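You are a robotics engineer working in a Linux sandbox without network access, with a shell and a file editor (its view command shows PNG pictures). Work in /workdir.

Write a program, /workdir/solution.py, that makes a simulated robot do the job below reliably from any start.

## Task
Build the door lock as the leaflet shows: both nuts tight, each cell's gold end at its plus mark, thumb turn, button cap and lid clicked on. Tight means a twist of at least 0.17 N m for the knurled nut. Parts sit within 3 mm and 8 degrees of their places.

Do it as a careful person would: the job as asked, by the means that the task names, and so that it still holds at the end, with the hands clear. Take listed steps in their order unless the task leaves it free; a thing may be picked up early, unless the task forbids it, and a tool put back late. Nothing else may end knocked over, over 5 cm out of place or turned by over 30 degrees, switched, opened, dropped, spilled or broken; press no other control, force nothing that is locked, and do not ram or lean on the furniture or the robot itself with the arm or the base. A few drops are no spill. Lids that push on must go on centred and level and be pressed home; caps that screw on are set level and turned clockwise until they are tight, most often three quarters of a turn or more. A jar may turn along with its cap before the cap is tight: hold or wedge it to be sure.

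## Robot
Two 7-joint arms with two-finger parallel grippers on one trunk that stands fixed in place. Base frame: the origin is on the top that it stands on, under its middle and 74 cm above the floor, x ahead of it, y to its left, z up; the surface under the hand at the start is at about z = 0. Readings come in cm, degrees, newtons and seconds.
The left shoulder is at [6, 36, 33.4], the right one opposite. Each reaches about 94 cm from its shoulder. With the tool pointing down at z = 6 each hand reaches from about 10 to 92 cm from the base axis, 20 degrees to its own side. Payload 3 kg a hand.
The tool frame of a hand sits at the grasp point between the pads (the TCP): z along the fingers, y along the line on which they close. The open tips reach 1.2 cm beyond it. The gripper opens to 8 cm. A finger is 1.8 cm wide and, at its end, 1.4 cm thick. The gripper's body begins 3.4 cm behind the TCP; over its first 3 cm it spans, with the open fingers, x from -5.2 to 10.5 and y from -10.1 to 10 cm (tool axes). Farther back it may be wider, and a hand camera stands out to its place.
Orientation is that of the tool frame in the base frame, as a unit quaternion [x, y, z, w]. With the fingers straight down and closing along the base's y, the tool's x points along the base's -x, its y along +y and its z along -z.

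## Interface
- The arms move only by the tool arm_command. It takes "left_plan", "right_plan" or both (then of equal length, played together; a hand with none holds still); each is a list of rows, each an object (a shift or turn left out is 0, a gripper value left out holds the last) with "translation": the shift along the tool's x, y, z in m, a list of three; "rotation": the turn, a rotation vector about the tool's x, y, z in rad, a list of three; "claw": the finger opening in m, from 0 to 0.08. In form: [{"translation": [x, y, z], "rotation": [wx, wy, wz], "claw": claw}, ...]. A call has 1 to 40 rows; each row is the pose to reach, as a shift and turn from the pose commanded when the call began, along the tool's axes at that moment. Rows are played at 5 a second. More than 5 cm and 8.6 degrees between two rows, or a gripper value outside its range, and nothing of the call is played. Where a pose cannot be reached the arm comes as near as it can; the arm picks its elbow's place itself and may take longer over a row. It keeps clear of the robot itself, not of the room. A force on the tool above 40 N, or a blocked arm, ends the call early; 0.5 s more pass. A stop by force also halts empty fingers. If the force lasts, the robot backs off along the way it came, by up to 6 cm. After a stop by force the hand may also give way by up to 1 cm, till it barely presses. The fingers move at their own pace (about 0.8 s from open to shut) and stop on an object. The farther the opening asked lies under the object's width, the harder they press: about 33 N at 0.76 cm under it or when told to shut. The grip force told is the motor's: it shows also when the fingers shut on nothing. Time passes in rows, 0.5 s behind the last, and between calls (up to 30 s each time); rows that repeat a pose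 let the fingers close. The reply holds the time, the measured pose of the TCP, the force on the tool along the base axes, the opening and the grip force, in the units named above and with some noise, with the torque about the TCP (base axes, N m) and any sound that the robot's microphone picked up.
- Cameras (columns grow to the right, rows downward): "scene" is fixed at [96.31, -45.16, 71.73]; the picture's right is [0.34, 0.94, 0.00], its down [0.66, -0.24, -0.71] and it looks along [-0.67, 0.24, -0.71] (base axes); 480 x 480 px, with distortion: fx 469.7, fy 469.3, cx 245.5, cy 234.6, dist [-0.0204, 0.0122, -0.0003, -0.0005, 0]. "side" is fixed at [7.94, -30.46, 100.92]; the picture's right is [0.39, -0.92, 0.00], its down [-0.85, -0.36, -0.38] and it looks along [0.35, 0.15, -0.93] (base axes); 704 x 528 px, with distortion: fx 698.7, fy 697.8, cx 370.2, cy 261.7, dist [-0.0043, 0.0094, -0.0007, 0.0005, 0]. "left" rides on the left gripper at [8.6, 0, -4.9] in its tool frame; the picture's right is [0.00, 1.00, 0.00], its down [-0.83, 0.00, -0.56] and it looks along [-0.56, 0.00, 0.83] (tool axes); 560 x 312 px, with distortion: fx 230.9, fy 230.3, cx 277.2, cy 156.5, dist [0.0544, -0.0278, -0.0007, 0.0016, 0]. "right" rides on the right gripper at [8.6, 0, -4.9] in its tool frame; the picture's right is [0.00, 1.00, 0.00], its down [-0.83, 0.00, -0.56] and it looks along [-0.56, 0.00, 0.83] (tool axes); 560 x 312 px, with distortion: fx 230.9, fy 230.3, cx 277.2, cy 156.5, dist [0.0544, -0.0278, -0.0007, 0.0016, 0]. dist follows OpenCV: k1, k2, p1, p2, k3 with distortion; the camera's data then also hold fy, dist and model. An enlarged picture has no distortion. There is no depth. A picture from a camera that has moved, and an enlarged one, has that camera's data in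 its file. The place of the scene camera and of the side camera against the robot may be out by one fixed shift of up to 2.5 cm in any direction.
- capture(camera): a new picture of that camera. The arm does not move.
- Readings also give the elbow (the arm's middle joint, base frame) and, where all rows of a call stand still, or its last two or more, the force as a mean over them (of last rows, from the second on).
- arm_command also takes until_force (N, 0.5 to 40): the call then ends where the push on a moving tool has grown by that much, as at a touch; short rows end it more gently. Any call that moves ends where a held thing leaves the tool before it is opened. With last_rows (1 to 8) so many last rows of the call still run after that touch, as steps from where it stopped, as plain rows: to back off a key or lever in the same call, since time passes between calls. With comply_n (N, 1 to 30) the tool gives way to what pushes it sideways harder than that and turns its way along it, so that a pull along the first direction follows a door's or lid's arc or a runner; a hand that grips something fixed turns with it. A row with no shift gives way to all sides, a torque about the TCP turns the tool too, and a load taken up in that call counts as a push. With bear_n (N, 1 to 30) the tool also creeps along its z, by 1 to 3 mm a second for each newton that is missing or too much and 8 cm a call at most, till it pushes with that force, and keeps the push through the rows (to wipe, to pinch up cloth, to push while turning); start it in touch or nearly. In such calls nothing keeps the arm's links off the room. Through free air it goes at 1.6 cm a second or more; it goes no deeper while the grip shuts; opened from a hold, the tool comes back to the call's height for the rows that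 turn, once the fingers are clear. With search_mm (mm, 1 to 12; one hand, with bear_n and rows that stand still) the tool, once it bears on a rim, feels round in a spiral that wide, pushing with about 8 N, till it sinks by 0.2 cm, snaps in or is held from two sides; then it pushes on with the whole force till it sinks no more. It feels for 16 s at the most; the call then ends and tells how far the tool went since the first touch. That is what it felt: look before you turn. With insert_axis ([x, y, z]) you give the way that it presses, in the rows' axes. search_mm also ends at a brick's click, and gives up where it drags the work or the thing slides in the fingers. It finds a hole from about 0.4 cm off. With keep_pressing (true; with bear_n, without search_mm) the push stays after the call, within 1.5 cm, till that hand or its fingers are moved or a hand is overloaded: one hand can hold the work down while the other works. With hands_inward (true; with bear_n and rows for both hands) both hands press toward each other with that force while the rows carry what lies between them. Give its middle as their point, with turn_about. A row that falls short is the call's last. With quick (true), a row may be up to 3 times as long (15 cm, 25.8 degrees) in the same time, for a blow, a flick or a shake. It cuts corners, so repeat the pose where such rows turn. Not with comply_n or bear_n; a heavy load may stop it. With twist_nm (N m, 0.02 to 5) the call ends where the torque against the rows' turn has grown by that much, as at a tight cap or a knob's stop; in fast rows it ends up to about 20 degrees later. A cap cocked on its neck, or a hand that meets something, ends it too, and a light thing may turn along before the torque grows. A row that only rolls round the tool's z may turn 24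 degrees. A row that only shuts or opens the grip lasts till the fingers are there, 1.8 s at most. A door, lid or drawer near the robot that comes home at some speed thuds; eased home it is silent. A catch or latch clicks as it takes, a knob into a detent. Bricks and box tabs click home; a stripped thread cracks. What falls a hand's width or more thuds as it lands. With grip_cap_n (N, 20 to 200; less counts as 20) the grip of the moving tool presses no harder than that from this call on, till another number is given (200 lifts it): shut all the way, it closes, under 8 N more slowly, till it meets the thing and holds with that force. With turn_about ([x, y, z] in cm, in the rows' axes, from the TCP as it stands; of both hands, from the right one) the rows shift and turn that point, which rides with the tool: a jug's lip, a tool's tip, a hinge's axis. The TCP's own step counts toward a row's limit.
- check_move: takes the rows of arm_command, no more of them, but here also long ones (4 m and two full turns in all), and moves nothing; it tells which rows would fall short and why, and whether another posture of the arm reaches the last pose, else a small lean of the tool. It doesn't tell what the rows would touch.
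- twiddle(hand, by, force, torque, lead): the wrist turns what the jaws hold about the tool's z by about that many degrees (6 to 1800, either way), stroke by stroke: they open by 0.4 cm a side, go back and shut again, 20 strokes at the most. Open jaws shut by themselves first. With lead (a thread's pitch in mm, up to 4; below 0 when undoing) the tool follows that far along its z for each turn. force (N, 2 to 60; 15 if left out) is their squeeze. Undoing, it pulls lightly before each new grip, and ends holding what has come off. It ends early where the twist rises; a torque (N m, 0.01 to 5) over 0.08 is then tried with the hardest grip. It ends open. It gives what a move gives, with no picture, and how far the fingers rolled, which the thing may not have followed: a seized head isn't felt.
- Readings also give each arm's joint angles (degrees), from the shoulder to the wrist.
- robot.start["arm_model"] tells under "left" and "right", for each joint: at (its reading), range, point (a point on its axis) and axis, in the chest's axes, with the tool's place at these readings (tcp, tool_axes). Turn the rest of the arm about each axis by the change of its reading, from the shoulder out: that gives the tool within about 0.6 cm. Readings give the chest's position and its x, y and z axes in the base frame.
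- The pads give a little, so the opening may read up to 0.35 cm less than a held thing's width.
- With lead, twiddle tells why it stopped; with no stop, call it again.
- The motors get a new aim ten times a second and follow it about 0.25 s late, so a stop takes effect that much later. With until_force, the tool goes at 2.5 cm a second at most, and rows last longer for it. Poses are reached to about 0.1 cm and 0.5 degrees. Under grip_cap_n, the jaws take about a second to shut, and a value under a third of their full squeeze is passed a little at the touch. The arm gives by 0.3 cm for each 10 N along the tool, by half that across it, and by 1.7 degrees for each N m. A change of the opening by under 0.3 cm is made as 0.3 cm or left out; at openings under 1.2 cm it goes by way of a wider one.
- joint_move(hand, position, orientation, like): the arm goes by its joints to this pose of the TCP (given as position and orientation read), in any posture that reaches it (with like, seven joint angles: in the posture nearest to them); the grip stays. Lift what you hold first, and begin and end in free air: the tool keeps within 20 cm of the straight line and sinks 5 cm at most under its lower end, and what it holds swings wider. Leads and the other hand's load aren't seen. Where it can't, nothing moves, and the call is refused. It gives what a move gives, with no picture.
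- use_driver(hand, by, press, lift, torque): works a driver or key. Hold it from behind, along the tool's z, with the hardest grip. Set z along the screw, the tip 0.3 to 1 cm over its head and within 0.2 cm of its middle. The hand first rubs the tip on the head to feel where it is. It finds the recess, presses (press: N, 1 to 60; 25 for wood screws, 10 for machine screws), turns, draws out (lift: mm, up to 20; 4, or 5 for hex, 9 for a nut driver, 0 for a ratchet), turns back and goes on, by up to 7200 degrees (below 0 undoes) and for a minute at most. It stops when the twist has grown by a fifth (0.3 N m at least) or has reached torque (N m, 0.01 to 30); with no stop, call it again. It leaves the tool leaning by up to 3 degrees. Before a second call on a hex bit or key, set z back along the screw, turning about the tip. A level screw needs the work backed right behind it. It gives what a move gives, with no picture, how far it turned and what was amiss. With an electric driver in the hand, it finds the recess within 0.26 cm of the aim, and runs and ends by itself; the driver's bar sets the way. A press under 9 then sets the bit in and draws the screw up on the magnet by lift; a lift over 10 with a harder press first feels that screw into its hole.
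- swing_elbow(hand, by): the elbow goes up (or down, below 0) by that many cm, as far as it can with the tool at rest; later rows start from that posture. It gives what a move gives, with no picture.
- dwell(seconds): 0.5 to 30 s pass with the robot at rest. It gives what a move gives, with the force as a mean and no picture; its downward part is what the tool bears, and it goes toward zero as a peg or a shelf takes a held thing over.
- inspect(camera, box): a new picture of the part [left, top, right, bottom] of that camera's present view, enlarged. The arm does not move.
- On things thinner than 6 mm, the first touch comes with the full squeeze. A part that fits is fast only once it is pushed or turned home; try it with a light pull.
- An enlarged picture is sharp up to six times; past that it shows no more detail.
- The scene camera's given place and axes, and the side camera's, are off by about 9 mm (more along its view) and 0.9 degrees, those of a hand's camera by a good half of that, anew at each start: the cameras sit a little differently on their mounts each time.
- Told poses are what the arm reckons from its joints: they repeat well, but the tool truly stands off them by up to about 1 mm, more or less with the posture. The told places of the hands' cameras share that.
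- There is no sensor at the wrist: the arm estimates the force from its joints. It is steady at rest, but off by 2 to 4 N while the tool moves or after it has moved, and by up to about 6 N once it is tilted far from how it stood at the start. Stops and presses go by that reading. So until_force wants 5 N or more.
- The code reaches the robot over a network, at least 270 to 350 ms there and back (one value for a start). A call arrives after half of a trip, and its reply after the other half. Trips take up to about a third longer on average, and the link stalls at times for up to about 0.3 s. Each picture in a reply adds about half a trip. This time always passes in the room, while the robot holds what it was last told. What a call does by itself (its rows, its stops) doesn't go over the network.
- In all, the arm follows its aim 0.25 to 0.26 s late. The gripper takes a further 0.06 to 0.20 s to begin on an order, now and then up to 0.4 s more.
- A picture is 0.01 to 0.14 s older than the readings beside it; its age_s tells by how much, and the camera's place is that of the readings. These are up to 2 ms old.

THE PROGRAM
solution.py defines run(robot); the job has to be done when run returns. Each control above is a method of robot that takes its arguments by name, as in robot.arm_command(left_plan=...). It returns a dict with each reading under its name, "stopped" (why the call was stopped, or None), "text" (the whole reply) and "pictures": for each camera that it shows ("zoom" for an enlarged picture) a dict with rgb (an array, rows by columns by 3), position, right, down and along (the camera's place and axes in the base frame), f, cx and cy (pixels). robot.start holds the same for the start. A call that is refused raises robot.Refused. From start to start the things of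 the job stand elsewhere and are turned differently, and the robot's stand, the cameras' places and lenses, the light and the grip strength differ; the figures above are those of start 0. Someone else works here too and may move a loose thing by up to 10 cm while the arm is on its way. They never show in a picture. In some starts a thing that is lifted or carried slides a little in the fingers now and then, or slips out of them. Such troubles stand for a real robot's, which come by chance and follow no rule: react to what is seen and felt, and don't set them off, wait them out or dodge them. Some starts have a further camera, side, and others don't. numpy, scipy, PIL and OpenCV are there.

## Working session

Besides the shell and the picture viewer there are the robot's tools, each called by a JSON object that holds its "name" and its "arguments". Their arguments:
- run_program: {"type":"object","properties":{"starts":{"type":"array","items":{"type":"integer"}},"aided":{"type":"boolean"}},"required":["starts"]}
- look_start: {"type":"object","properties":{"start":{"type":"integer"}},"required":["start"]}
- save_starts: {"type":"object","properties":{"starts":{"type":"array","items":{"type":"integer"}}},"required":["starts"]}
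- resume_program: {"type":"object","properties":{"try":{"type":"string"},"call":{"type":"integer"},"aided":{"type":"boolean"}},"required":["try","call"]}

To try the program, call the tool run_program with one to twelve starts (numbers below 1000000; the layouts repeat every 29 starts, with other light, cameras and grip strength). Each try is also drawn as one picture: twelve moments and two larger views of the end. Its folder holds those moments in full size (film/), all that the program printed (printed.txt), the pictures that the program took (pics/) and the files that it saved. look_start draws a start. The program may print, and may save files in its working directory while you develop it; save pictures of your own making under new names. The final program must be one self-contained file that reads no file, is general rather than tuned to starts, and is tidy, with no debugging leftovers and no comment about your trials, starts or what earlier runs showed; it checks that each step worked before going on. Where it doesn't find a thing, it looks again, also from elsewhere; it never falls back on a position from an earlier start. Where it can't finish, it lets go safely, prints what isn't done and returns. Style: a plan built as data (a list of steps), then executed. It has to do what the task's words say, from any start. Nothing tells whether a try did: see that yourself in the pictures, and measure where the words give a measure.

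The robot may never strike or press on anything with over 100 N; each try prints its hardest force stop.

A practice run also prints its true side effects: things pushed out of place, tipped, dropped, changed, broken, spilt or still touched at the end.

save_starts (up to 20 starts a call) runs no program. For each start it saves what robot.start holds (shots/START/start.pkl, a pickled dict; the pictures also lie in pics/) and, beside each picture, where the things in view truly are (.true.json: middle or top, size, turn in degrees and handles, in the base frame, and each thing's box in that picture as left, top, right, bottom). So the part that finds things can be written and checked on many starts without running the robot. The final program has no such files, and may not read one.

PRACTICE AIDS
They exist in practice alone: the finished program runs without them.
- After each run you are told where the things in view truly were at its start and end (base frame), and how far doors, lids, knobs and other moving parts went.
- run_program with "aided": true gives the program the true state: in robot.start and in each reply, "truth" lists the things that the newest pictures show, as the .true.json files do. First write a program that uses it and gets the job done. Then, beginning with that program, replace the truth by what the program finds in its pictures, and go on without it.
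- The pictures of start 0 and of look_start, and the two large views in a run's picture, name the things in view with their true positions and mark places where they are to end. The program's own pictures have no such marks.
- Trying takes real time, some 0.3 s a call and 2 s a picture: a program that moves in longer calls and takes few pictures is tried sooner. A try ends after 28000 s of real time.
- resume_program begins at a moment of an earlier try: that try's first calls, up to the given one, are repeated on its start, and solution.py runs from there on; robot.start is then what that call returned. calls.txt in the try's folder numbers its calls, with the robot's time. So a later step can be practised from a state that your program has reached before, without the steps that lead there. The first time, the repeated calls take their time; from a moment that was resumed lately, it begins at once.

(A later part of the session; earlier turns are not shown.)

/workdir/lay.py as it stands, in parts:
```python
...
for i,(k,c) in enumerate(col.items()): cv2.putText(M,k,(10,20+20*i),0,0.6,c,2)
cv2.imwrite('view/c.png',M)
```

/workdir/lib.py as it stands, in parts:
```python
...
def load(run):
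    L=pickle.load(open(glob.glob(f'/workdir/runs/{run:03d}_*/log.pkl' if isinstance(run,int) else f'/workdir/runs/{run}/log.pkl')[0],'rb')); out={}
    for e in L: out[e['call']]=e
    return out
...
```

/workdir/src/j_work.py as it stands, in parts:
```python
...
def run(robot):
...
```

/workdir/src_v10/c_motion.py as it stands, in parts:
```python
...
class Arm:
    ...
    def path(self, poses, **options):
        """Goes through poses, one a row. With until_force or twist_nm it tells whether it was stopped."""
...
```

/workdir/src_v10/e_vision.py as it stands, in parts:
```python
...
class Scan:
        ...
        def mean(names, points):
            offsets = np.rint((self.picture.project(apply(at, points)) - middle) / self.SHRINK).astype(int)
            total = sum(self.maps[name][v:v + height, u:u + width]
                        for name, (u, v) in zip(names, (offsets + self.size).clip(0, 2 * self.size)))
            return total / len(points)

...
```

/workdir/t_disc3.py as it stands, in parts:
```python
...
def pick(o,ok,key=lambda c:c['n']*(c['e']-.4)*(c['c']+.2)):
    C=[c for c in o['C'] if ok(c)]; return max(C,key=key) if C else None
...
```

{"name": "run_program", "arguments": {"starts": [136,137,138,139,140,141,142,143,144,145], "aided": false}}

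```text
start 136: the program ran to its end; ended at 1698 s after 852 calls; force stops 0; side effects: none; picture: runs/059_start136/film.png
truly, at the start (base frame, cm): dead bolt middle [23.2, -23.8, 0.7], turned 21.0 degrees; round buzzer middle [51.7, -21.9, 0.7], turned 42.0 degrees; worm motor middle [13.2, 21.5, 0.9], turned 119.0 degrees; large gear middle [48.4, -18.0, 0.8], turned 163.0 degrees; small gear middle [34.9, -8.0, 0.8], turned -180.0 degrees; circuit board middle [11.9, -1.1, 0.8], turned 72.0 degrees; lock cover middle [67.2, -25.1, 2.3], turned -86.0 degrees; teal cell middle [20.5, 5.9, 0.7], turned 176.0 degrees; teal cell middle [25.7, 11.2, 0.7], turned 123.0 degrees; teal cell middle [30.8, -2.3, 0.7], turned -174.0 degrees; teal cell middle [42.5, 0.8, 0.7], turned -54.0 degrees; knurled nut middle [51.3, -26.8, 0.7], turned -114.0 degrees; knurled nut middle [42.3, -49.8, 0.7], turned -122.0 degrees; thumb turn middle [53.6, -14.4, 1.1], turned -156.0 degrees; red button cap middle [42.7, -32.0, 0.6], turned -153.0 degrees; battery lid middle [45.5, -6.4, 1.6], turned -48.0 degrees
truly, at the end (base frame, cm): dead bolt middle [35.7, -24.2, 2.3], turned -45.0 degrees; round buzzer middle [39.1, -18.2, 2.3], turned -171.0 degrees; worm motor middle [35.1, -15.7, 2.5], turned -45.0 degrees; large gear middle [35.0, -18.7, 3.0], turned -170.0 degrees; small gear middle [37.5, -20.3, 3.0], turned -27.0 degrees; circuit board middle [29.9, -19.7, 3.0], turned -45.0 degrees; lock cover middle [34.4, -19.5, 3.9], turned -45.0 degrees; teal cell middle [27.5, -12.7, 2.3], turned -44.0 degrees; teal cell middle [28.8, -14.0, 2.3], turned 134.0 degrees; teal cell middle [26.2, -11.4, 2.3], turned 134.0 degrees; teal cell middle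 [25.0, -10.1, 2.3], turned -44.0 degrees; knurled nut middle [31.2, -15.6, 5.7], turned -110.0 degrees; knurled nut middle [40.7, -20.2, 5.7], turned 128.0 degrees; thumb turn middle [35.0, -18.7, 7.3], turned 135.0 degrees; red button cap middle [29.4, -19.6, 5.6], turned 41.0 degrees; battery lid middle [26.9, -12.0, 3.2], turned -45.0 degrees
Trouble with the cell: the hand met something.
The lock is built.

start 137: the program ran to its end; ended at 1830 s after 904 calls; force stops 1, the hardest at 40 N; side effects: none; picture: runs/059_start137/film.png
truly, at the start (base frame, cm): dead bolt middle [40.7, -46.2, 0.7], turned 145.0 degrees; round buzzer middle [44.8, -15.3, 0.7], turned 19.0 degrees; worm motor middle [9.5, -13.0, 0.9], turned 154.0 degrees; large gear middle [18.6, -7.0, 0.8], turned 86.0 degrees; small gear middle [17.8, 17.8, 0.8], turned -172.0 degrees; circuit board middle [24.2, 12.5, 0.8], turned 30.0 degrees; lock cover middle [77.4, -20.3, 2.3], turned -147.0 degrees; teal cell middle [18.1, 4.7, 0.7], turned 13.0 degrees; teal cell middle [24.1, 0.6, 0.7], turned -136.0 degrees; teal cell middle [42.3, -1.4, 0.7], turned -41.0 degrees; teal cell middle [34.9, -7.1, 0.7], turned -134.0 degrees; knurled nut middle [38.4, -36.9, 0.7], turned -157.0 degrees; knurled nut middle [44.2, -34.5, 0.7], turned -25.0 degrees; thumb turn middle [53.4, -22.3, 1.1], turned 63.0 degrees; red button cap middle [42.9, -29.2, 0.6], turned -138.0 degrees; battery lid middle [48.7, -6.0, 1.6], turned 126.0 degrees
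truly, at the end (base frame, cm): dead bolt middle [35.7, -24.2, 2.3], turned -45.0 degrees; round buzzer middle [39.2, -18.3, 2.3], turned 93.0 degrees; worm motor middle [35.1, -15.6, 2.5], turned -45.0 degrees; large gear middle [35.0, -18.8, 3.0], turned 157.0 degrees; small gear middle [37.6, -20.3, 3.0], turned 117.0 degrees; circuit board middle [30.0, -19.6, 3.0], turned -45.0 degrees; lock cover middle [34.4, -19.5, 3.9], turned -45.0 degrees; teal cell middle [28.8, -13.9, 2.3], turned 135.0 degrees; teal cell middle [26.3, -11.4, 2.3], turned 135.0 degrees; teal cell middle [27.5, -12.7, 2.3], turned -45.0 degrees; teal cell middle [25.0, -10.2, 2.3], turned -45.0 degrees; knurled nut middle [40.7, -20.2, 5.7], turned 173.0 degrees; knurled nut middle [31.2, -15.6, 5.7], turned -159.0 degrees; thumb turn middle [35.0, -18.7, 7.3], turned -45.0 degrees; red button cap middle [29.3, -19.5, 5.6], turned 55.0 degrees; battery lid middle [26.9, -12.0, 3.2], turned 136.0 degrees
Trouble with the cell: it is not under the hand.
Trouble with the thumb turn: the left hand did not get where it was sent.
The lock is built.

start 138: the program ran to its end; ended at 2192 s after 1092 calls; force stops 0; side effects: none; picture: runs/059_start138/film.png
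truly, at the start (base frame, cm): dead bolt middle [4.7, -24.1, 0.7], turned -167.0 degrees; round buzzer middle [44.3, -38.3, 0.7], turned 130.0 degrees; worm motor middle [33.2, 17.1, 0.9], turned -162.0 degrees; large gear middle [16.3, -25.2, 0.8], turned 17.0 degrees; small gear middle [41.5, 16.1, 0.8], turned 8.0 degrees; circuit board middle [28.6, 3.5, 0.8], turned -10.0 degrees; lock cover middle [35.1, -55.0, 2.3], turned -94.0 degrees; teal cell middle [39.8, -2.0, 1.2], turned -93.0 degrees; teal cell middle [46.5, -5.6, 0.7], turned 11.0 degrees; teal cell middle [39.4, -9.6, 1.2], turned -93.0 degrees; teal cell middle [46.3, -12.7, 0.7], turned 9.0 degrees; knurled nut middle [36.4, -36.1, 0.7], turned -73.0 degrees; knurled nut middle [13.0, -57.7, 0.7], turned -46.0 degrees; thumb turn middle [42.4, -44.1, 1.1], turned 168.0 degrees; red button cap middle [39.6, -30.5, 0.6], turned 0.0 degrees; battery lid middle [43.5, -22.9, 1.6], turned -108.0 degrees
truly, at the end (base frame, cm): dead bolt middle [23.0, -27.5, 2.3], turned -90.0 degrees; round buzzer middle [29.8, -25.6, 2.3], turned -18.0 degrees; worm motor middle [28.6, -21.0, 2.5], turned -90.0 degrees; large gear middle [26.5, -23.0, 3.0], turned -87.0 degrees; small gear middle [27.2, -25.9, 3.0], turned -67.0 degrees; circuit board middle [22.2, -20.1, 3.0], turned -90.0 degrees; lock cover middle [25.5, -23.1, 3.9], turned -90.0 degrees; teal cell middle [25.5, -11.7, 2.3], turned 90.0 degrees; teal cell middle [25.5, -13.4, 2.3], turned -90.0 degrees; teal cell middle [25.5, -9.8, 2.3], turned -89.0 degrees; teal cell middle [25.6, -15.2, 2.3], turned 91.0 degrees; knurled nut middle [29.5, -28.1, 5.7], turned 106.0 degrees; knurled nut middle [26.0, -18.1, 5.7], turned -22.0 degrees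; thumb turn middle [26.5, -23.0, 7.3], turned 90.0 degrees; red button cap middle [22.0, -19.6, 5.6], turned -103.0 degrees; battery lid middle [25.5, -12.5, 3.2], turned -90.0 degrees
Trouble with the thumb turn: the left hand did not get where it was sent.
The lock is built.

start 139: the program ran to its end; ended at 1794 s after 905 calls; force stops 1, the hardest at 44 N; side effects: none; picture: runs/059_start139/film.png
truly, at the start (base frame, cm): dead bolt middle [20.4, -24.4, 0.7], turned 152.0 degrees; round buzzer middle [56.4, -12.5, 0.7], turned 172.0 degrees; worm motor middle [10.7, 10.3, 0.9], turned 88.0 degrees; large gear middle [23.7, -2.9, 0.8], turned 168.0 degrees; small gear middle [43.7, 1.4, 0.8], turned 23.0 degrees; circuit board middle [8.1, -15.4, 0.8], turned -42.0 degrees; lock cover middle [59.3, -28.7, 2.3], turned -68.0 degrees; teal cell middle [10.3, 0.1, 0.7], turned 129.0 degrees; teal cell middle [32.2, 5.3, 1.2], turned -54.0 degrees; teal cell middle [15.1, -5.8, 0.7], turned 112.0 degrees; teal cell middle [36.7, -0.9, 1.2], turned -54.0 degrees; knurled nut middle [35.8, -46.4, 0.7], turned 148.0 degrees; knurled nut middle [48.2, -49.1, 0.7], turned -16.0 degrees; thumb turn middle [41.9, -33.4, 1.1], turned 177.0 degrees; red button cap middle [43.0, -26.3, 0.6], turned 149.0 degrees; battery lid middle [42.3, -7.6, 1.6], turned -30.0 degrees
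truly, at the end (base frame, cm): dead bolt middle [35.8, -24.3, 2.3], turned -45.0 degrees; round buzzer middle [39.1, -18.3, 2.3], turned 47.0 degrees; worm motor middle [35.2, -15.7, 2.5], turned -45.0 degrees; large gear middle [35.0, -18.8, 3.0], turned -102.0 degrees; small gear middle [37.6, -20.3, 3.0], turned -7.0 degrees; circuit board middle [30.0, -19.7, 3.0], turned -45.0 degrees; lock cover middle [34.4, -19.5, 3.9], turned -45.0 degrees; teal cell middle [28.8, -13.9, 2.3], turned 134.0 degrees; teal cell middle [26.3, -11.4, 2.3], turned 135.0 degrees; teal cell middle [27.5, -12.7, 2.3], turned -45.0 degrees; teal cell middle [25.0, -10.1, 2.3], turned -44.0 degrees; knurled nut middle [40.7, -20.2, 5.7], turned 138.0 degrees; knurled nut middle [31.2, -15.6, 5.7], turned 24.0 degrees; thumb turn middle [35.0, -18.7, 7.3], turned 134.0 degrees; red button cap middle [29.3, -19.5, 5.6], turned 64.0 degrees; battery lid middle [26.9, -12.0, 3.2], turned 135.0 degrees
Trouble with the nut: it is not under the hand.
Trouble with the button cap: there is no room for the fingers.
The lock is built.

start 140: the program ran to its end; ended at 1531 s after 790 calls; force stops 0; side effects: none; picture: runs/059_start140/film.png
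truly, at the start (base frame, cm): dead bolt middle [35.7, -39.7, 0.7], turned -82.0 degrees; round buzzer middle [61.0, -14.9, 0.7], turned -111.0 degrees; worm motor middle [37.5, 5.1, 0.9], turned 9.0 degrees; large gear middle [33.4, 10.7, 0.8], turned -92.0 degrees; small gear middle [17.4, 19.8, 0.8], turned -23.0 degrees; circuit board middle [15.0, 7.6, 0.8], turned 13.0 degrees; lock cover middle [68.2, -29.1, 2.3], turned 118.0 degrees; teal cell middle [14.9, -5.0, 0.7], turned 43.0 degrees; teal cell middle [31.4, -1.7, 1.0], turned -57.0 degrees; teal cell middle [25.4, -1.5, 0.7], turned -47.0 degrees; teal cell middle [37.0, -2.3, 1.2], turned -45.0 degrees; knurled nut middle [49.0, -28.5, 0.7], turned -37.0 degrees; knurled nut middle [29.8, -46.6, 0.7], turned 162.0 degrees; thumb turn middle [55.1, -17.2, 1.1], turned 124.0 degrees; red button cap middle [48.9, -15.1, 0.6], turned -55.0 degrees; battery lid middle [46.0, -5.7, 1.6], turned -58.0 degrees
truly, at the end (base frame, cm): dead bolt middle [35.8, -24.2, 2.3], turned -45.0 degrees; round buzzer middle [39.2, -18.2, 2.3], turned 116.0 degrees; worm motor middle [35.1, -15.6, 2.5], turned -45.0 degrees; large gear middle [35.0, -18.8, 3.0], turned 114.0 degrees; small gear middle [37.6, -20.3, 3.0], turned 67.0 degrees; circuit board middle [30.0, -19.7, 3.0], turned -45.0 degrees; lock cover middle [34.5, -19.5, 3.8], turned -45.0 degrees; teal cell middle [28.8, -13.9, 2.3], turned 135.0 degrees; teal cell middle [27.5, -12.7, 2.3], turned -45.0 degrees; teal cell middle [26.3, -11.4, 2.3], turned 135.0 degrees; teal cell middle [25.0, -10.2, 2.3], turned -45.0 degrees; knurled nut middle [31.2, -15.6, 5.7], turned -25.0 degrees; knurled nut middle [40.7, -20.2, 5.7], turned -30.0 degrees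; thumb turn middle [35.0, -18.7, 7.3], turned 135.0 degrees; red button cap middle [29.4, -19.6, 5.6], turned 96.0 degrees; battery lid middle [26.9, -12.0, 3.2], turned -45.0 degrees
The lock is built.

start 141: the program ran to its end; ended at 1648 s after 819 calls; force stops 0; side effects: none; picture: runs/059_start141/film.png
truly, at the start (base frame, cm): dead bolt middle [20.1, -26.1, 0.7], turned -150.0 degrees; round buzzer middle [42.7, -50.8, 0.7], turned 90.0 degrees; worm motor middle [16.0, -3.6, 0.9], turned -38.0 degrees; large gear middle [24.7, 18.8, 0.8], turned 18.0 degrees; small gear middle [8.3, -18.8, 0.8], turned 132.0 degrees; circuit board middle [21.2, 12.7, 0.8], turned 114.0 degrees; lock cover middle [68.7, -29.2, 2.3], turned -154.0 degrees; teal cell middle [20.5, -0.9, 0.7], turned 52.0 degrees; teal cell middle [37.0, 6.0, 0.7], turned 38.0 degrees; teal cell middle [34.1, -4.9, 1.0], turned 150.0 degrees; teal cell middle [41.5, -0.2, 0.7], turned 48.0 degrees; knurled nut middle [34.1, -38.9, 0.7], turned 114.0 degrees; knurled nut middle [54.2, -41.3, 0.7], turned -47.0 degrees; thumb turn middle [55.2, -25.2, 1.1], turned 153.0 degrees; red button cap middle [57.6, -13.3, 0.6], turned -90.0 degrees; battery lid middle [45.0, -12.5, 1.6], turned 56.0 degrees
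truly, at the end (base frame, cm): dead bolt middle [35.7, -24.2, 2.3], turned -46.0 degrees; worm motor middle [35.1, -15.7, 2.5], turned -45.0 degrees; large gear middle [35.0, -18.7, 3.0], turned -97.0 degrees; small gear middle [37.6, -20.3, 3.0], turned -145.0 degrees; circuit board middle [29.9, -19.6, 3.0], turned -45.0 degrees; lock cover middle [34.4, -19.5, 3.8], turned -45.0 degrees; teal cell middle [27.5, -12.7, 2.3], turned -45.0 degrees; teal cell middle [26.3, -11.4, 2.3], turned 135.0 degrees; teal cell middle [28.8, -14.0, 2.3], turned 135.0 degrees; teal cell middle [24.9, -10.2, 2.3], turned -44.0 degrees; knurled nut middle [31.2, -15.6, 5.7], turned -117.0 degrees; knurled nut middle [40.7, -20.2, 5.7], turned 83.0 degrees; thumb turn middle [35.0, -18.7, 7.3], turned -45.0 degrees; red button cap middle [29.4, -19.6, 5.6], turned -162.0 degrees; battery lid middle [26.9, -12.0, 3.2], turned 135.0 degrees
The lock is built.

start 142: the program ran to its end; ended at 1694 s after 856 calls; force stops 0; side effects: none; picture: runs/059_start142/film.png
truly, at the start (base frame, cm): dead bolt middle [41.6, -40.9, 0.7], turned -57.0 degrees; round buzzer middle [20.4, -22.4, 0.7], turned 28.0 degrees; worm motor middle [10.2, 11.0, 0.9], turned 130.0 degrees; large gear middle [54.4, -17.0, 0.8], turned 171.0 degrees; small gear middle [22.6, 10.9, 0.8], turned 123.0 degrees; circuit board middle [17.9, 4.1, 0.8], turned 115.0 degrees; lock cover middle [72.3, -26.4, 2.3], turned -153.0 degrees; teal cell middle [20.7, -4.0, 0.7], turned -158.0 degrees; teal cell middle [35.8, 11.2, 0.7], turned -142.0 degrees; teal cell middle [34.3, 0.4, 1.2], turned -45.0 degrees; teal cell middle [25.5, -0.5, 0.7], turned -25.0 degrees; knurled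 nut middle [54.1, -25.2, 0.7], turned 44.0 degrees; knurled nut middle [48.7, -34.3, 0.7], turned -44.0 degrees; thumb turn middle [53.7, -7.0, 1.1], turned 48.0 degrees; red button cap middle [56.9, -30.7, 0.6], turned -44.0 degrees; battery lid middle [43.5, -7.4, 1.6], turned -45.0 degrees
truly, at the end (base frame, cm): dead bolt middle [35.7, -24.3, 2.3], turned -46.0 degrees; round buzzer middle [39.2, -18.2, 2.3], turned 102.0 degrees; worm motor middle [35.2, -15.7, 2.5], turned -45.0 degrees; large gear middle [35.0, -18.8, 3.0], turned 19.0 degrees; small gear middle [37.5, -20.3, 3.0], turned 135.0 degrees; circuit board middle [30.0, -19.6, 3.0], turned -45.0 degrees; lock cover middle [34.3, -19.5, 3.8], turned -45.0 degrees; teal cell middle [28.8, -14.0, 2.3], turned 135.0 degrees; teal cell middle [26.3, -11.4, 2.3], turned 135.0 degrees; teal cell middle [24.9, -10.2, 2.3], turned -45.0 degrees; teal cell middle [27.5, -12.7, 2.3], turned -44.0 degrees; knurled nut middle [31.2, -15.6, 5.7], turned 36.0 degrees; knurled nut middle [40.7, -20.2, 5.7], turned -7.0 degrees; thumb turn middle [35.0, -18.7, 7.3], turned -45.0 degrees; red button cap middle [29.3, -19.6, 5.6], turned -87.0 degrees; battery lid middle [26.9, -12.0, 3.2], turned 135.0 degrees
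Trouble with the cell: the hand met something.
Trouble with the large gear: the left arm was stopped on its way.
The lock is built.

start 143: the program ran to its end; ended at 1752 s after 880 calls; force stops 0; side effects: none; picture: runs/059_start143/film.png
truly, at the start (base frame, cm): dead bolt middle [47.7, -47.7, 0.7], turned 58.0 degrees; round buzzer middle [56.4, -24.4, 0.7], turned 9.0 degrees; worm motor middle [42.7, 0.0, 0.9], turned 146.0 degrees; large gear middle [23.6, 11.8, 0.8], turned -46.0 degrees; small gear middle [25.7, -24.7, 0.8], turned 153.0 degrees; circuit board middle [16.9, 22.1, 0.8], turned 21.0 degrees; lock cover middle [67.0, -29.1, 2.3], turned -168.0 degrees; teal cell middle [19.8, 2.2, 0.7], turned 121.0 degrees; teal cell middle [32.4, 2.5, 1.2], turned -40.0 degrees; teal cell middle [37.6, 8.5, 0.7], turned -173.0 degrees; teal cell middle [36.2, -7.8, 0.7], turned -94.0 degrees; knurled nut middle [44.8, -33.9, 0.7], turned 21.0 degrees; thumb turn middle [59.1, -17.4, 1.1], turned 14.0 degrees; red button cap middle [44.8, -13.5, 0.6], turned -106.0 degrees; battery lid middle [49.0, -7.0, 1.6], turned 46.0 degrees; leaflet middle [57.8, 8.3, 13.3], turned -45.0 degrees
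truly, at the end (base frame, cm): dead bolt middle [35.7, -24.2, 2.3], turned -46.0 degrees; round buzzer middle [39.2, -18.3, 2.3], turned -81.0 degrees; worm motor middle [35.1, -15.6, 2.5], turned -45.0 degrees; large gear middle [35.0, -18.8, 3.0], turned -171.0 degrees; small gear middle [37.5, -20.3, 3.0], turned -23.0 degrees; circuit board middle [30.0, -19.7, 3.0], turned -45.0 degrees; lock cover middle [34.4, -19.5, 3.9], turned -45.0 degrees; teal cell middle [26.3, -11.4, 2.3], turned 135.0 degrees; teal cell middle [24.9, -10.2, 2.3], turned -44.0 degrees; teal cell middle [27.5, -12.7, 2.3], turned -45.0 degrees; teal cell middle [28.8, -13.9, 2.3], turned 135.0 degrees; knurled nut middle [31.2, -15.6, 5.7], turned 1.0 degrees; knurled nut middle [40.7, -20.2, 5.7], turned 36.0 degrees; thumb turn middle [35.0, -18.7, 7.3], turned -45.0 degrees; red button cap middle [29.4, -19.6, 5.6], turned -7.0 degrees; battery lid middle [26.9, -12.0, 3.2], turned -45.0 degrees
Trouble with the cell: the right arm was stopped on its way.
The lock is built.

start 144: the program ran to its end; ended at 2130 s after 1110 calls; force stops 1, the hardest at 40 N; side effects: none; picture: runs/059_start144/film.png
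truly, at the start (base frame, cm): dead bolt middle [11.8, -20.5, 0.7], turned -121.0 degrees; round buzzer middle [22.9, -44.9, 0.7], turned -160.0 degrees; worm motor middle [27.0, -5.3, 0.9], turned -30.0 degrees; large gear middle [40.7, 6.6, 0.8], turned 57.0 degrees; small gear middle [51.5, 0.6, 0.8], turned -179.0 degrees; circuit board middle [41.1, -0.6, 0.8], turned -157.0 degrees; lock cover middle [45.3, -64.2, 2.3], turned 84.0 degrees; teal cell middle [41.5, -12.5, 0.7], turned -171.0 degrees; teal cell middle [50.6, -9.8, 0.7], turned -31.0 degrees; teal cell middle [51.4, -20.5, 0.7], turned -81.0 degrees; teal cell middle [44.6, -18.3, 1.2], turned -83.0 degrees; knurled nut middle [32.8, -49.0, 0.7], turned -153.0 degrees; knurled nut middle [17.6, -55.5, 0.7], turned 59.0 degrees; thumb turn middle [38.0, -50.3, 1.1], turned -92.0 degrees; red button cap middle [39.2, -29.3, 0.6], turned 129.0 degrees; battery lid middle [47.6, -30.3, 1.6], turned 26.0 degrees
truly, at the end (base frame, cm): dead bolt middle [28.1, -32.5, 2.3], turned -90.0 degrees; round buzzer middle [34.7, -30.6, 2.3], turned -158.0 degrees; worm motor middle [33.7, -25.9, 2.5], turned -89.0 degrees; large gear middle [31.5, -28.0, 3.0], turned -97.0 degrees; small gear middle [32.2, -30.9, 3.0], turned 150.0 degrees; circuit board middle [27.3, -25.0, 3.0], turned -90.0 degrees; lock cover middle [30.5, -28.1, 3.9], turned -90.0 degrees; teal cell middle [30.6, -20.2, 2.3], turned 90.0 degrees; teal cell middle [30.6, -16.6, 2.3], turned 90.0 degrees; teal cell middle [30.5, -18.4, 2.3], turned -89.0 degrees; teal cell middle [30.5, -14.8, 2.3], turned -89.0 degrees; knurled nut middle [34.5, -33.1, 5.7], turned 174.0 degrees; knurled nut middle [31.0, -23.1, 5.7], turned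 66.0 degrees; thumb turn middle [31.5, -28.0, 7.3], turned -90.0 degrees; red button cap middle [26.9, -24.6, 5.6], turned 38.0 degrees; battery lid middle [30.5, -17.5, 3.2], turned -90.0 degrees
Trouble with the motor: it lies askew in the fingers.
Trouble with the motor: it does not lie as it did.
Trouble with the motor: it does not lie as it did.
Trouble with the thumb turn: the left hand did not get where it was sent.
Trouble with the thumb turn: the left hand did not get where it was sent.
Trouble with the thumb turn: the left hand did not get where it was sent.
Trouble with the thumb turn: the left hand did not get where it was sent.
The lock is built.

start 145: the program ran to its end; ended at 3145 s after 1349 calls; force stops 1, the hardest at 40 N; side effects: none; picture: runs/059_start145/film.png
truly, at the start (base frame, cm): dead bolt middle [28.7, -31.3, 0.7], turned -139.0 degrees; round buzzer middle [45.9, -28.9, 0.7], turned -72.0 degrees; worm motor middle [10.7, 4.1, 0.9], turned -37.0 degrees; large gear middle [14.5, -2.9, 0.8], turned -180.0 degrees; small gear middle [14.2, 10.2, 0.8], turned 46.0 degrees; circuit board middle [12.3, -10.2, 0.8], turned -30.0 degrees; lock cover middle [49.5, -51.3, 2.3], turned -156.0 degrees; teal cell middle [32.4, 13.5, 0.7], turned -160.0 degrees; teal cell middle [38.0, 8.2, 0.7], turned -147.0 degrees; teal cell middle [45.6, 0.3, 0.7], turned 60.0 degrees; teal cell middle [36.4, -1.3, 1.2], turned -53.0 degrees; knurled nut middle [51.1, -37.2, 0.7], turned 109.0 degrees; knurled nut middle [65.9, -31.8, 0.7], turned 31.0 degrees; thumb turn middle [49.8, -24.8, 1.1], turned 134.0 degrees; red button cap middle [52.4, -29.4, 0.6], turned 50.0 degrees; battery lid middle [43.4, -10.4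, 1.6], turned -41.0 degrees
truly, at the end (base frame, cm): dead bolt middle [35.7, -24.3, 2.3], turned -46.0 degrees; round buzzer middle [39.1, -18.3, 2.3], turned 169.0 degrees; worm motor middle [35.1, -15.7, 2.5], turned -45.0 degrees; large gear middle [35.0, -18.7, 3.0], turned -135.0 degrees; small gear middle [37.5, -20.3, 3.0], turned 38.0 degrees; circuit board middle [30.0, -19.6, 3.0], turned -45.0 degrees; lock cover middle [34.4, -19.5, 3.9], turned -45.0 degrees; teal cell middle [28.8, -13.9, 2.3], turned 135.0 degrees; teal cell middle [26.3, -11.4, 2.3], turned 135.0 degrees; teal cell middle [27.5, -12.7, 2.3], turned -44.0 degrees; teal cell middle [24.9, -10.2, 2.3], turned -45.0 degrees; knurled nut middle [40.7, -20.2, 5.7], turned -95.0 degrees; knurled nut middle [31.2, -15.6, 5.7], turned 22.0 degrees; thumb turn middle [35.0, -18.7, 7.3], turned 135.0 degrees; red button cap middle [29.3, -19.6, 5.6], turned -53.0 degrees; battery lid middle [26.9, -12.0, 3.2], turned -45.0 degrees
Trouble with the cell: it is not under the hand.
Trouble with the cell: it is not in its seat.
Trouble with the buzzer: the left hand was stopped.
Trouble with the buzzer: the right arm was stopped on its way.
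Trouble with the board: it does not lie as it did.
Trouble with the thumb turn: the left hand did not get where it was sent.
The lock is built.
```

```bash
cd /workdir && cat polar.py && python polar.py 059_start136:26.9:-12:-45 059_start137:26.9:-12:-45 059_start138:25.5:-12.5:-90 059_start139:26.9:-12:-45 059_start140:26.9:-12:-45 059_start141:26.9:-12:-45 059_start142:26.9:-12:-45 059_start143:26.9:-12:-45 059_start144:30.5:-17.5:-90 059_start145:26.9:-12:-45; ls runs/059_start141/film; python near.py 059_start141 39.2 -18.2 2.3 250 620 12 9
```

```text
"""polar.py run:x:y:yaw ...: from each run's own pictures, the empty holder and a late view of it with four cells, laid flat"""
import sys,glob,json,os,cv2,numpy as np
rows=[]
for a in sys.argv[1:]:
    run,x,y,yaw=a.split(':'); c,s=np.cos(np.radians(float(yaw))),np.sin(np.radians(float(yaw)))
    N=220; g=(np.arange(N)-N/2)/N*9; U,V=np.meshgrid(g,g)
    P=np.stack([float(x)+c*U+s*V,float(y)+s*U-c*V,0*U+2.3],-1); views=[]
    for f in sorted(glob.glob(f'runs/{run}/pics/*.json'),key=lambda f:int(os.path.basename(f).split('_')[0])):
        if 'scene' in f or 'side' in f: continue
        j=json.load(open(f)); d=P-np.array(j['position']); z=d@np.array(j['along'])
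        if z.min()<3 or j['f']/z.mean()<9: continue
        u=j['cx']+j['f']*(d@np.array(j['right']))/z; v=j['cy']+j['f']*(d@np.array(j['down']))/z
        im=cv2.imread(f[:-5]+'.png'); h,w=im.shape[:2]
        if ((u>0)&(u<w)&(v>0)&(v<h))[50:-50,40:-40].mean()<0.97: continue
        o=cv2.remap(im,u.astype('f4'),v.astype('f4'),cv2.INTER_CUBIC); b,gr,r=o.astype(float).transpose(2,0,1)+1
        teal=(b/r>1.4)&(gr/r>1.4)&(gr>20); gold=(r/b>1.6)&(gr/b>1.3)&(r>30)
        cols=[slice(int(N/2+(k-.4)*N/9),int(N/2+(k+.4)*N/9)) for k in (-2.7,-.9,.9,2.7)]
        full=min(teal[95:125,k].mean() for k in cols)>0.5 and min(gold[45:175,k].mean() for k in cols)>0.1
        views.append((full,os.path.basename(f).split('_')[0],o,j['f']/z.mean()))
    pair=[next(v for v in views if v[3]>20),([v for v in views if v[0]] or views)[-1]]
    for t,n,o,_ in pair: cv2.putText(o,run[9:]+' '+n,(4,14),0,.5,(0,0,255),1)
    rows.append(np.hstack([p[2] for p in pair]))
while len(rows)%3: rows.append(0*rows[0])
cv2.imwrite('view/b.png',np.vstack([np.hstack(rows[i:i+3]) for i in range(0,len(rows),3)]))
00_0s.png
01_49s.png
02_94s.png
03_152s.png
04_249s.png
05_395s.png
06_610s.png
07_753s.png
08_928s.png
09_1143s.png
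10_1409s.png
11_1648s.png
10
```

View /workdir/view/b.png

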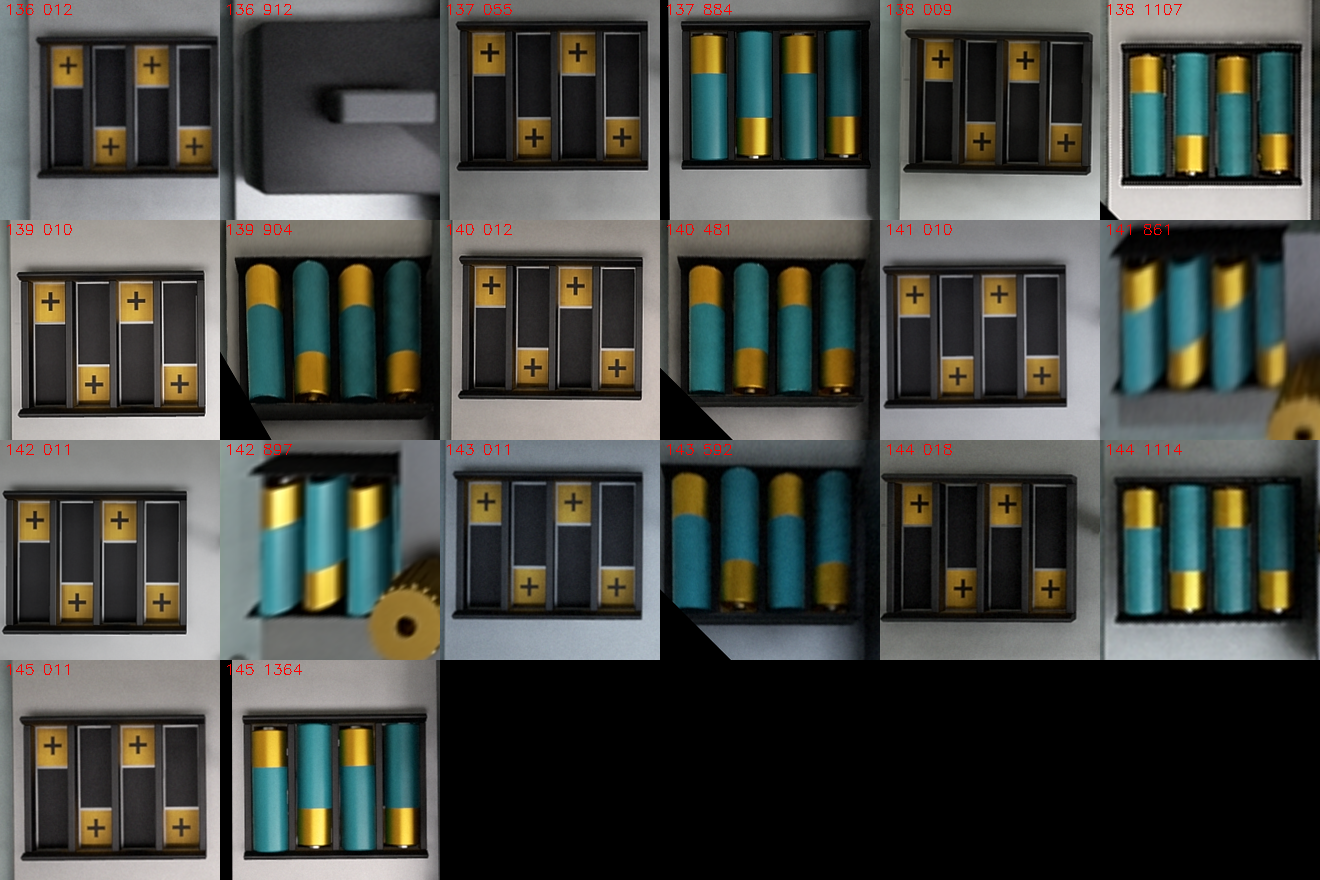

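View /workdir/view/a.png

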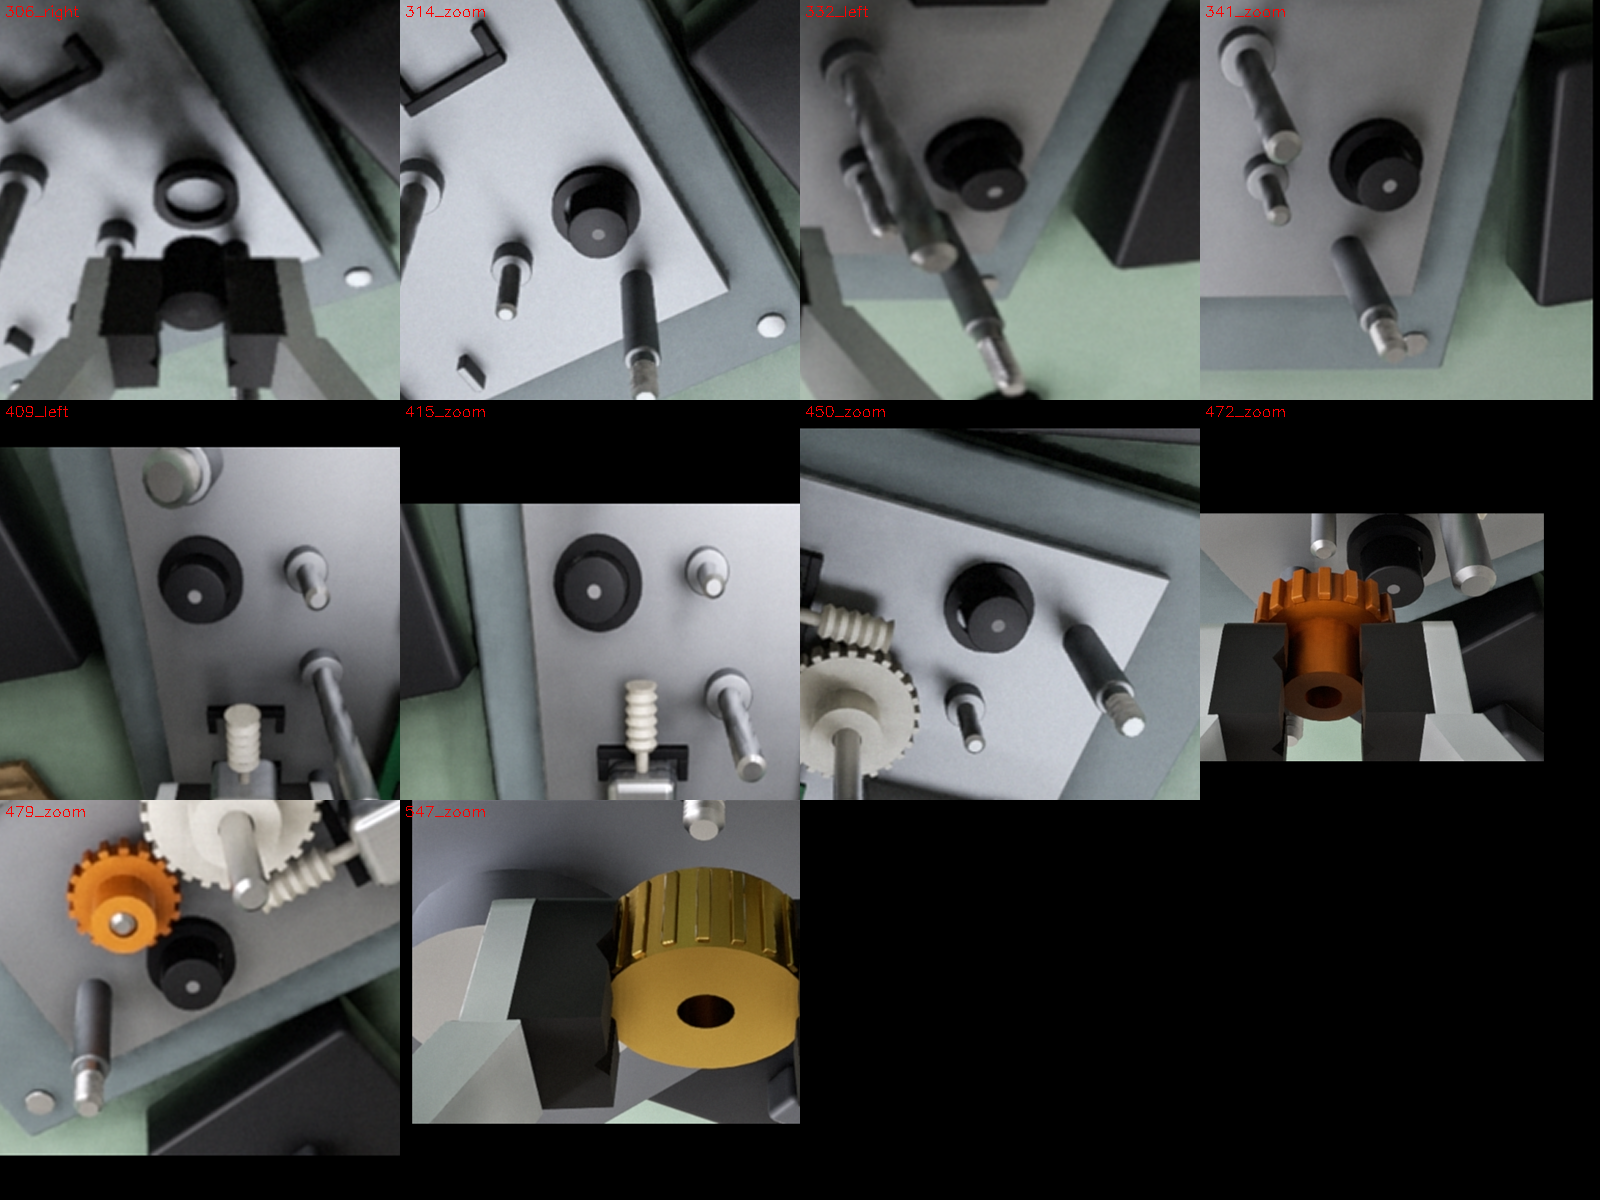

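```bash
cd /workdir && cat > /tmp/v.py <<'E'
import sys,glob,json,os,cv2,numpy as np
def flat(run,x,y,yaw,z0,W,N,pick,minres=12):
    c,s=np.cos(np.radians(yaw)),np.sin(np.radians(yaw)); g=(np.arange(N)-N/2)/N*W; U,V=np.meshgrid(g,g)
    P=np.stack([x+c*U+s*V,y+s*U-c*V,0*U+z0],-1); out=[]
    for f in sorted(glob.glob(f'runs/{run}/pics/*.json'),key=lambda f:int(os.path.basename(f).split('_')[0])):
        if 'scene' in f or 'side' in f: continue
        j=json.load(open(f)); d=P-np.array(j['position']); z=d@np.array(j['along'])
        if z.min()<3 or j['f']/z.mean()<minres: continue
        u=j['cx']+j['f']*(d@np.array(j['right']))/z; v=j['cy']+j['f']*(d@np.array(j['down']))/z
        w,h=2*j['cx'],2*j['cy']
        im=None
        if not (0<u[N//2,N//2]<1200 and 0<v[N//2,N//2]<800): continue
        im=cv2.imread(f[:-5]+'.png'); h,w=im.shape[:2]
        cov=((u>0)&(u<w)&(v>0)&(v<h)).mean()
        if cov<0.6: continue
        o=cv2.remap(im,u.astype('f4'),v.astype('f4'),cv2.INTER_CUBIC); sc=pick(o.astype(float)+1,cov)
        cv2.putText(o,run[9:]+' '+os.path.basename(f).split('_')[0],(4,14),0,.5,(0,0,255),1); out.append((sc,o))
    return [o for _,o in sorted(out,key=lambda t:-t[0])]
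def teal(o,cov):
    b,g,r=o.transpose(2,0,1); return (((b/r>1.3)&(g/r>1.3)&(g>15))|((r/b>1.6)&(g/b>1.3)&(r>30))).mean()
def orange(o,cov):
    b,g,r=o.transpose(2,0,1); m=(r/g>1.5)&(g/b>1.5)&(r>50); N=len(m)
    return (m[int(.35*N):int(.6*N),int(.6*N):int(.85*N)].mean()>0.2)*cov*(1+m.mean())
A=[(136,26.9,-12,-45),(137,26.9,-12,-45),(138,25.5,-12.5,-90),(139,26.9,-12,-45),(140,26.9,-12,-45),(141,26.9,-12,-45),(142,26.9,-12,-45),(143,26.9,-12,-45),(144,30.5,-17.5,-90),(145,26.9,-12,-45)]
t=[]
for k,x,y,yaw in (A[0],A[6]): t+=flat(f'059_start{k}',x,y,yaw,2.3,9,240,teal,9)[:3]
cv2.imwrite('view/b.png',np.hstack(t)); t=[]
for k,x,y,yaw in A:
    c,s=np.cos(np.radians(yaw)),np.sin(np.radians(yaw))
    t+=flat(f'059_start{k}',x+10.6*c,y+10.6*s,yaw,2.8,14,310,orange,9)[:1]
cv2.imwrite('view/a.png',np.vstack([np.hstack(t[:5]),np.hstack(t[5:])])); t=[]
for k,*_ in A:
    fs=sorted(glob.glob(f'runs/059_start{k}/pics/*zoom.png'),key=lambda f:int(os.path.basename(f).split('_')[0]))
    a=cv2.imread(sorted(glob.glob(f'runs/059_start{k}/film/*.png'))[-1]); a=cv2.resize(a,(310,int(310*a.shape[0]/a.shape[1]))); c=np.zeros((490,310,3),np.uint8); c[:min(310,len(a))]=a[:310]
    b=cv2.imread(fs[-1]); b=cv2.resize(b,(310,173)); c[315:488]=b
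    cv2.putText(c,str(k),(4,14),0,.5,(0,0,255),1); t.append(c)
cv2.imwrite('view/c.png',np.vstack([np.hstack(t[:5]),np.hstack(t[5:])]))
E
time python /tmp/v.py
```

```text
real	0m10.690s
user	0m10.325s
sys	0m0.351s
```

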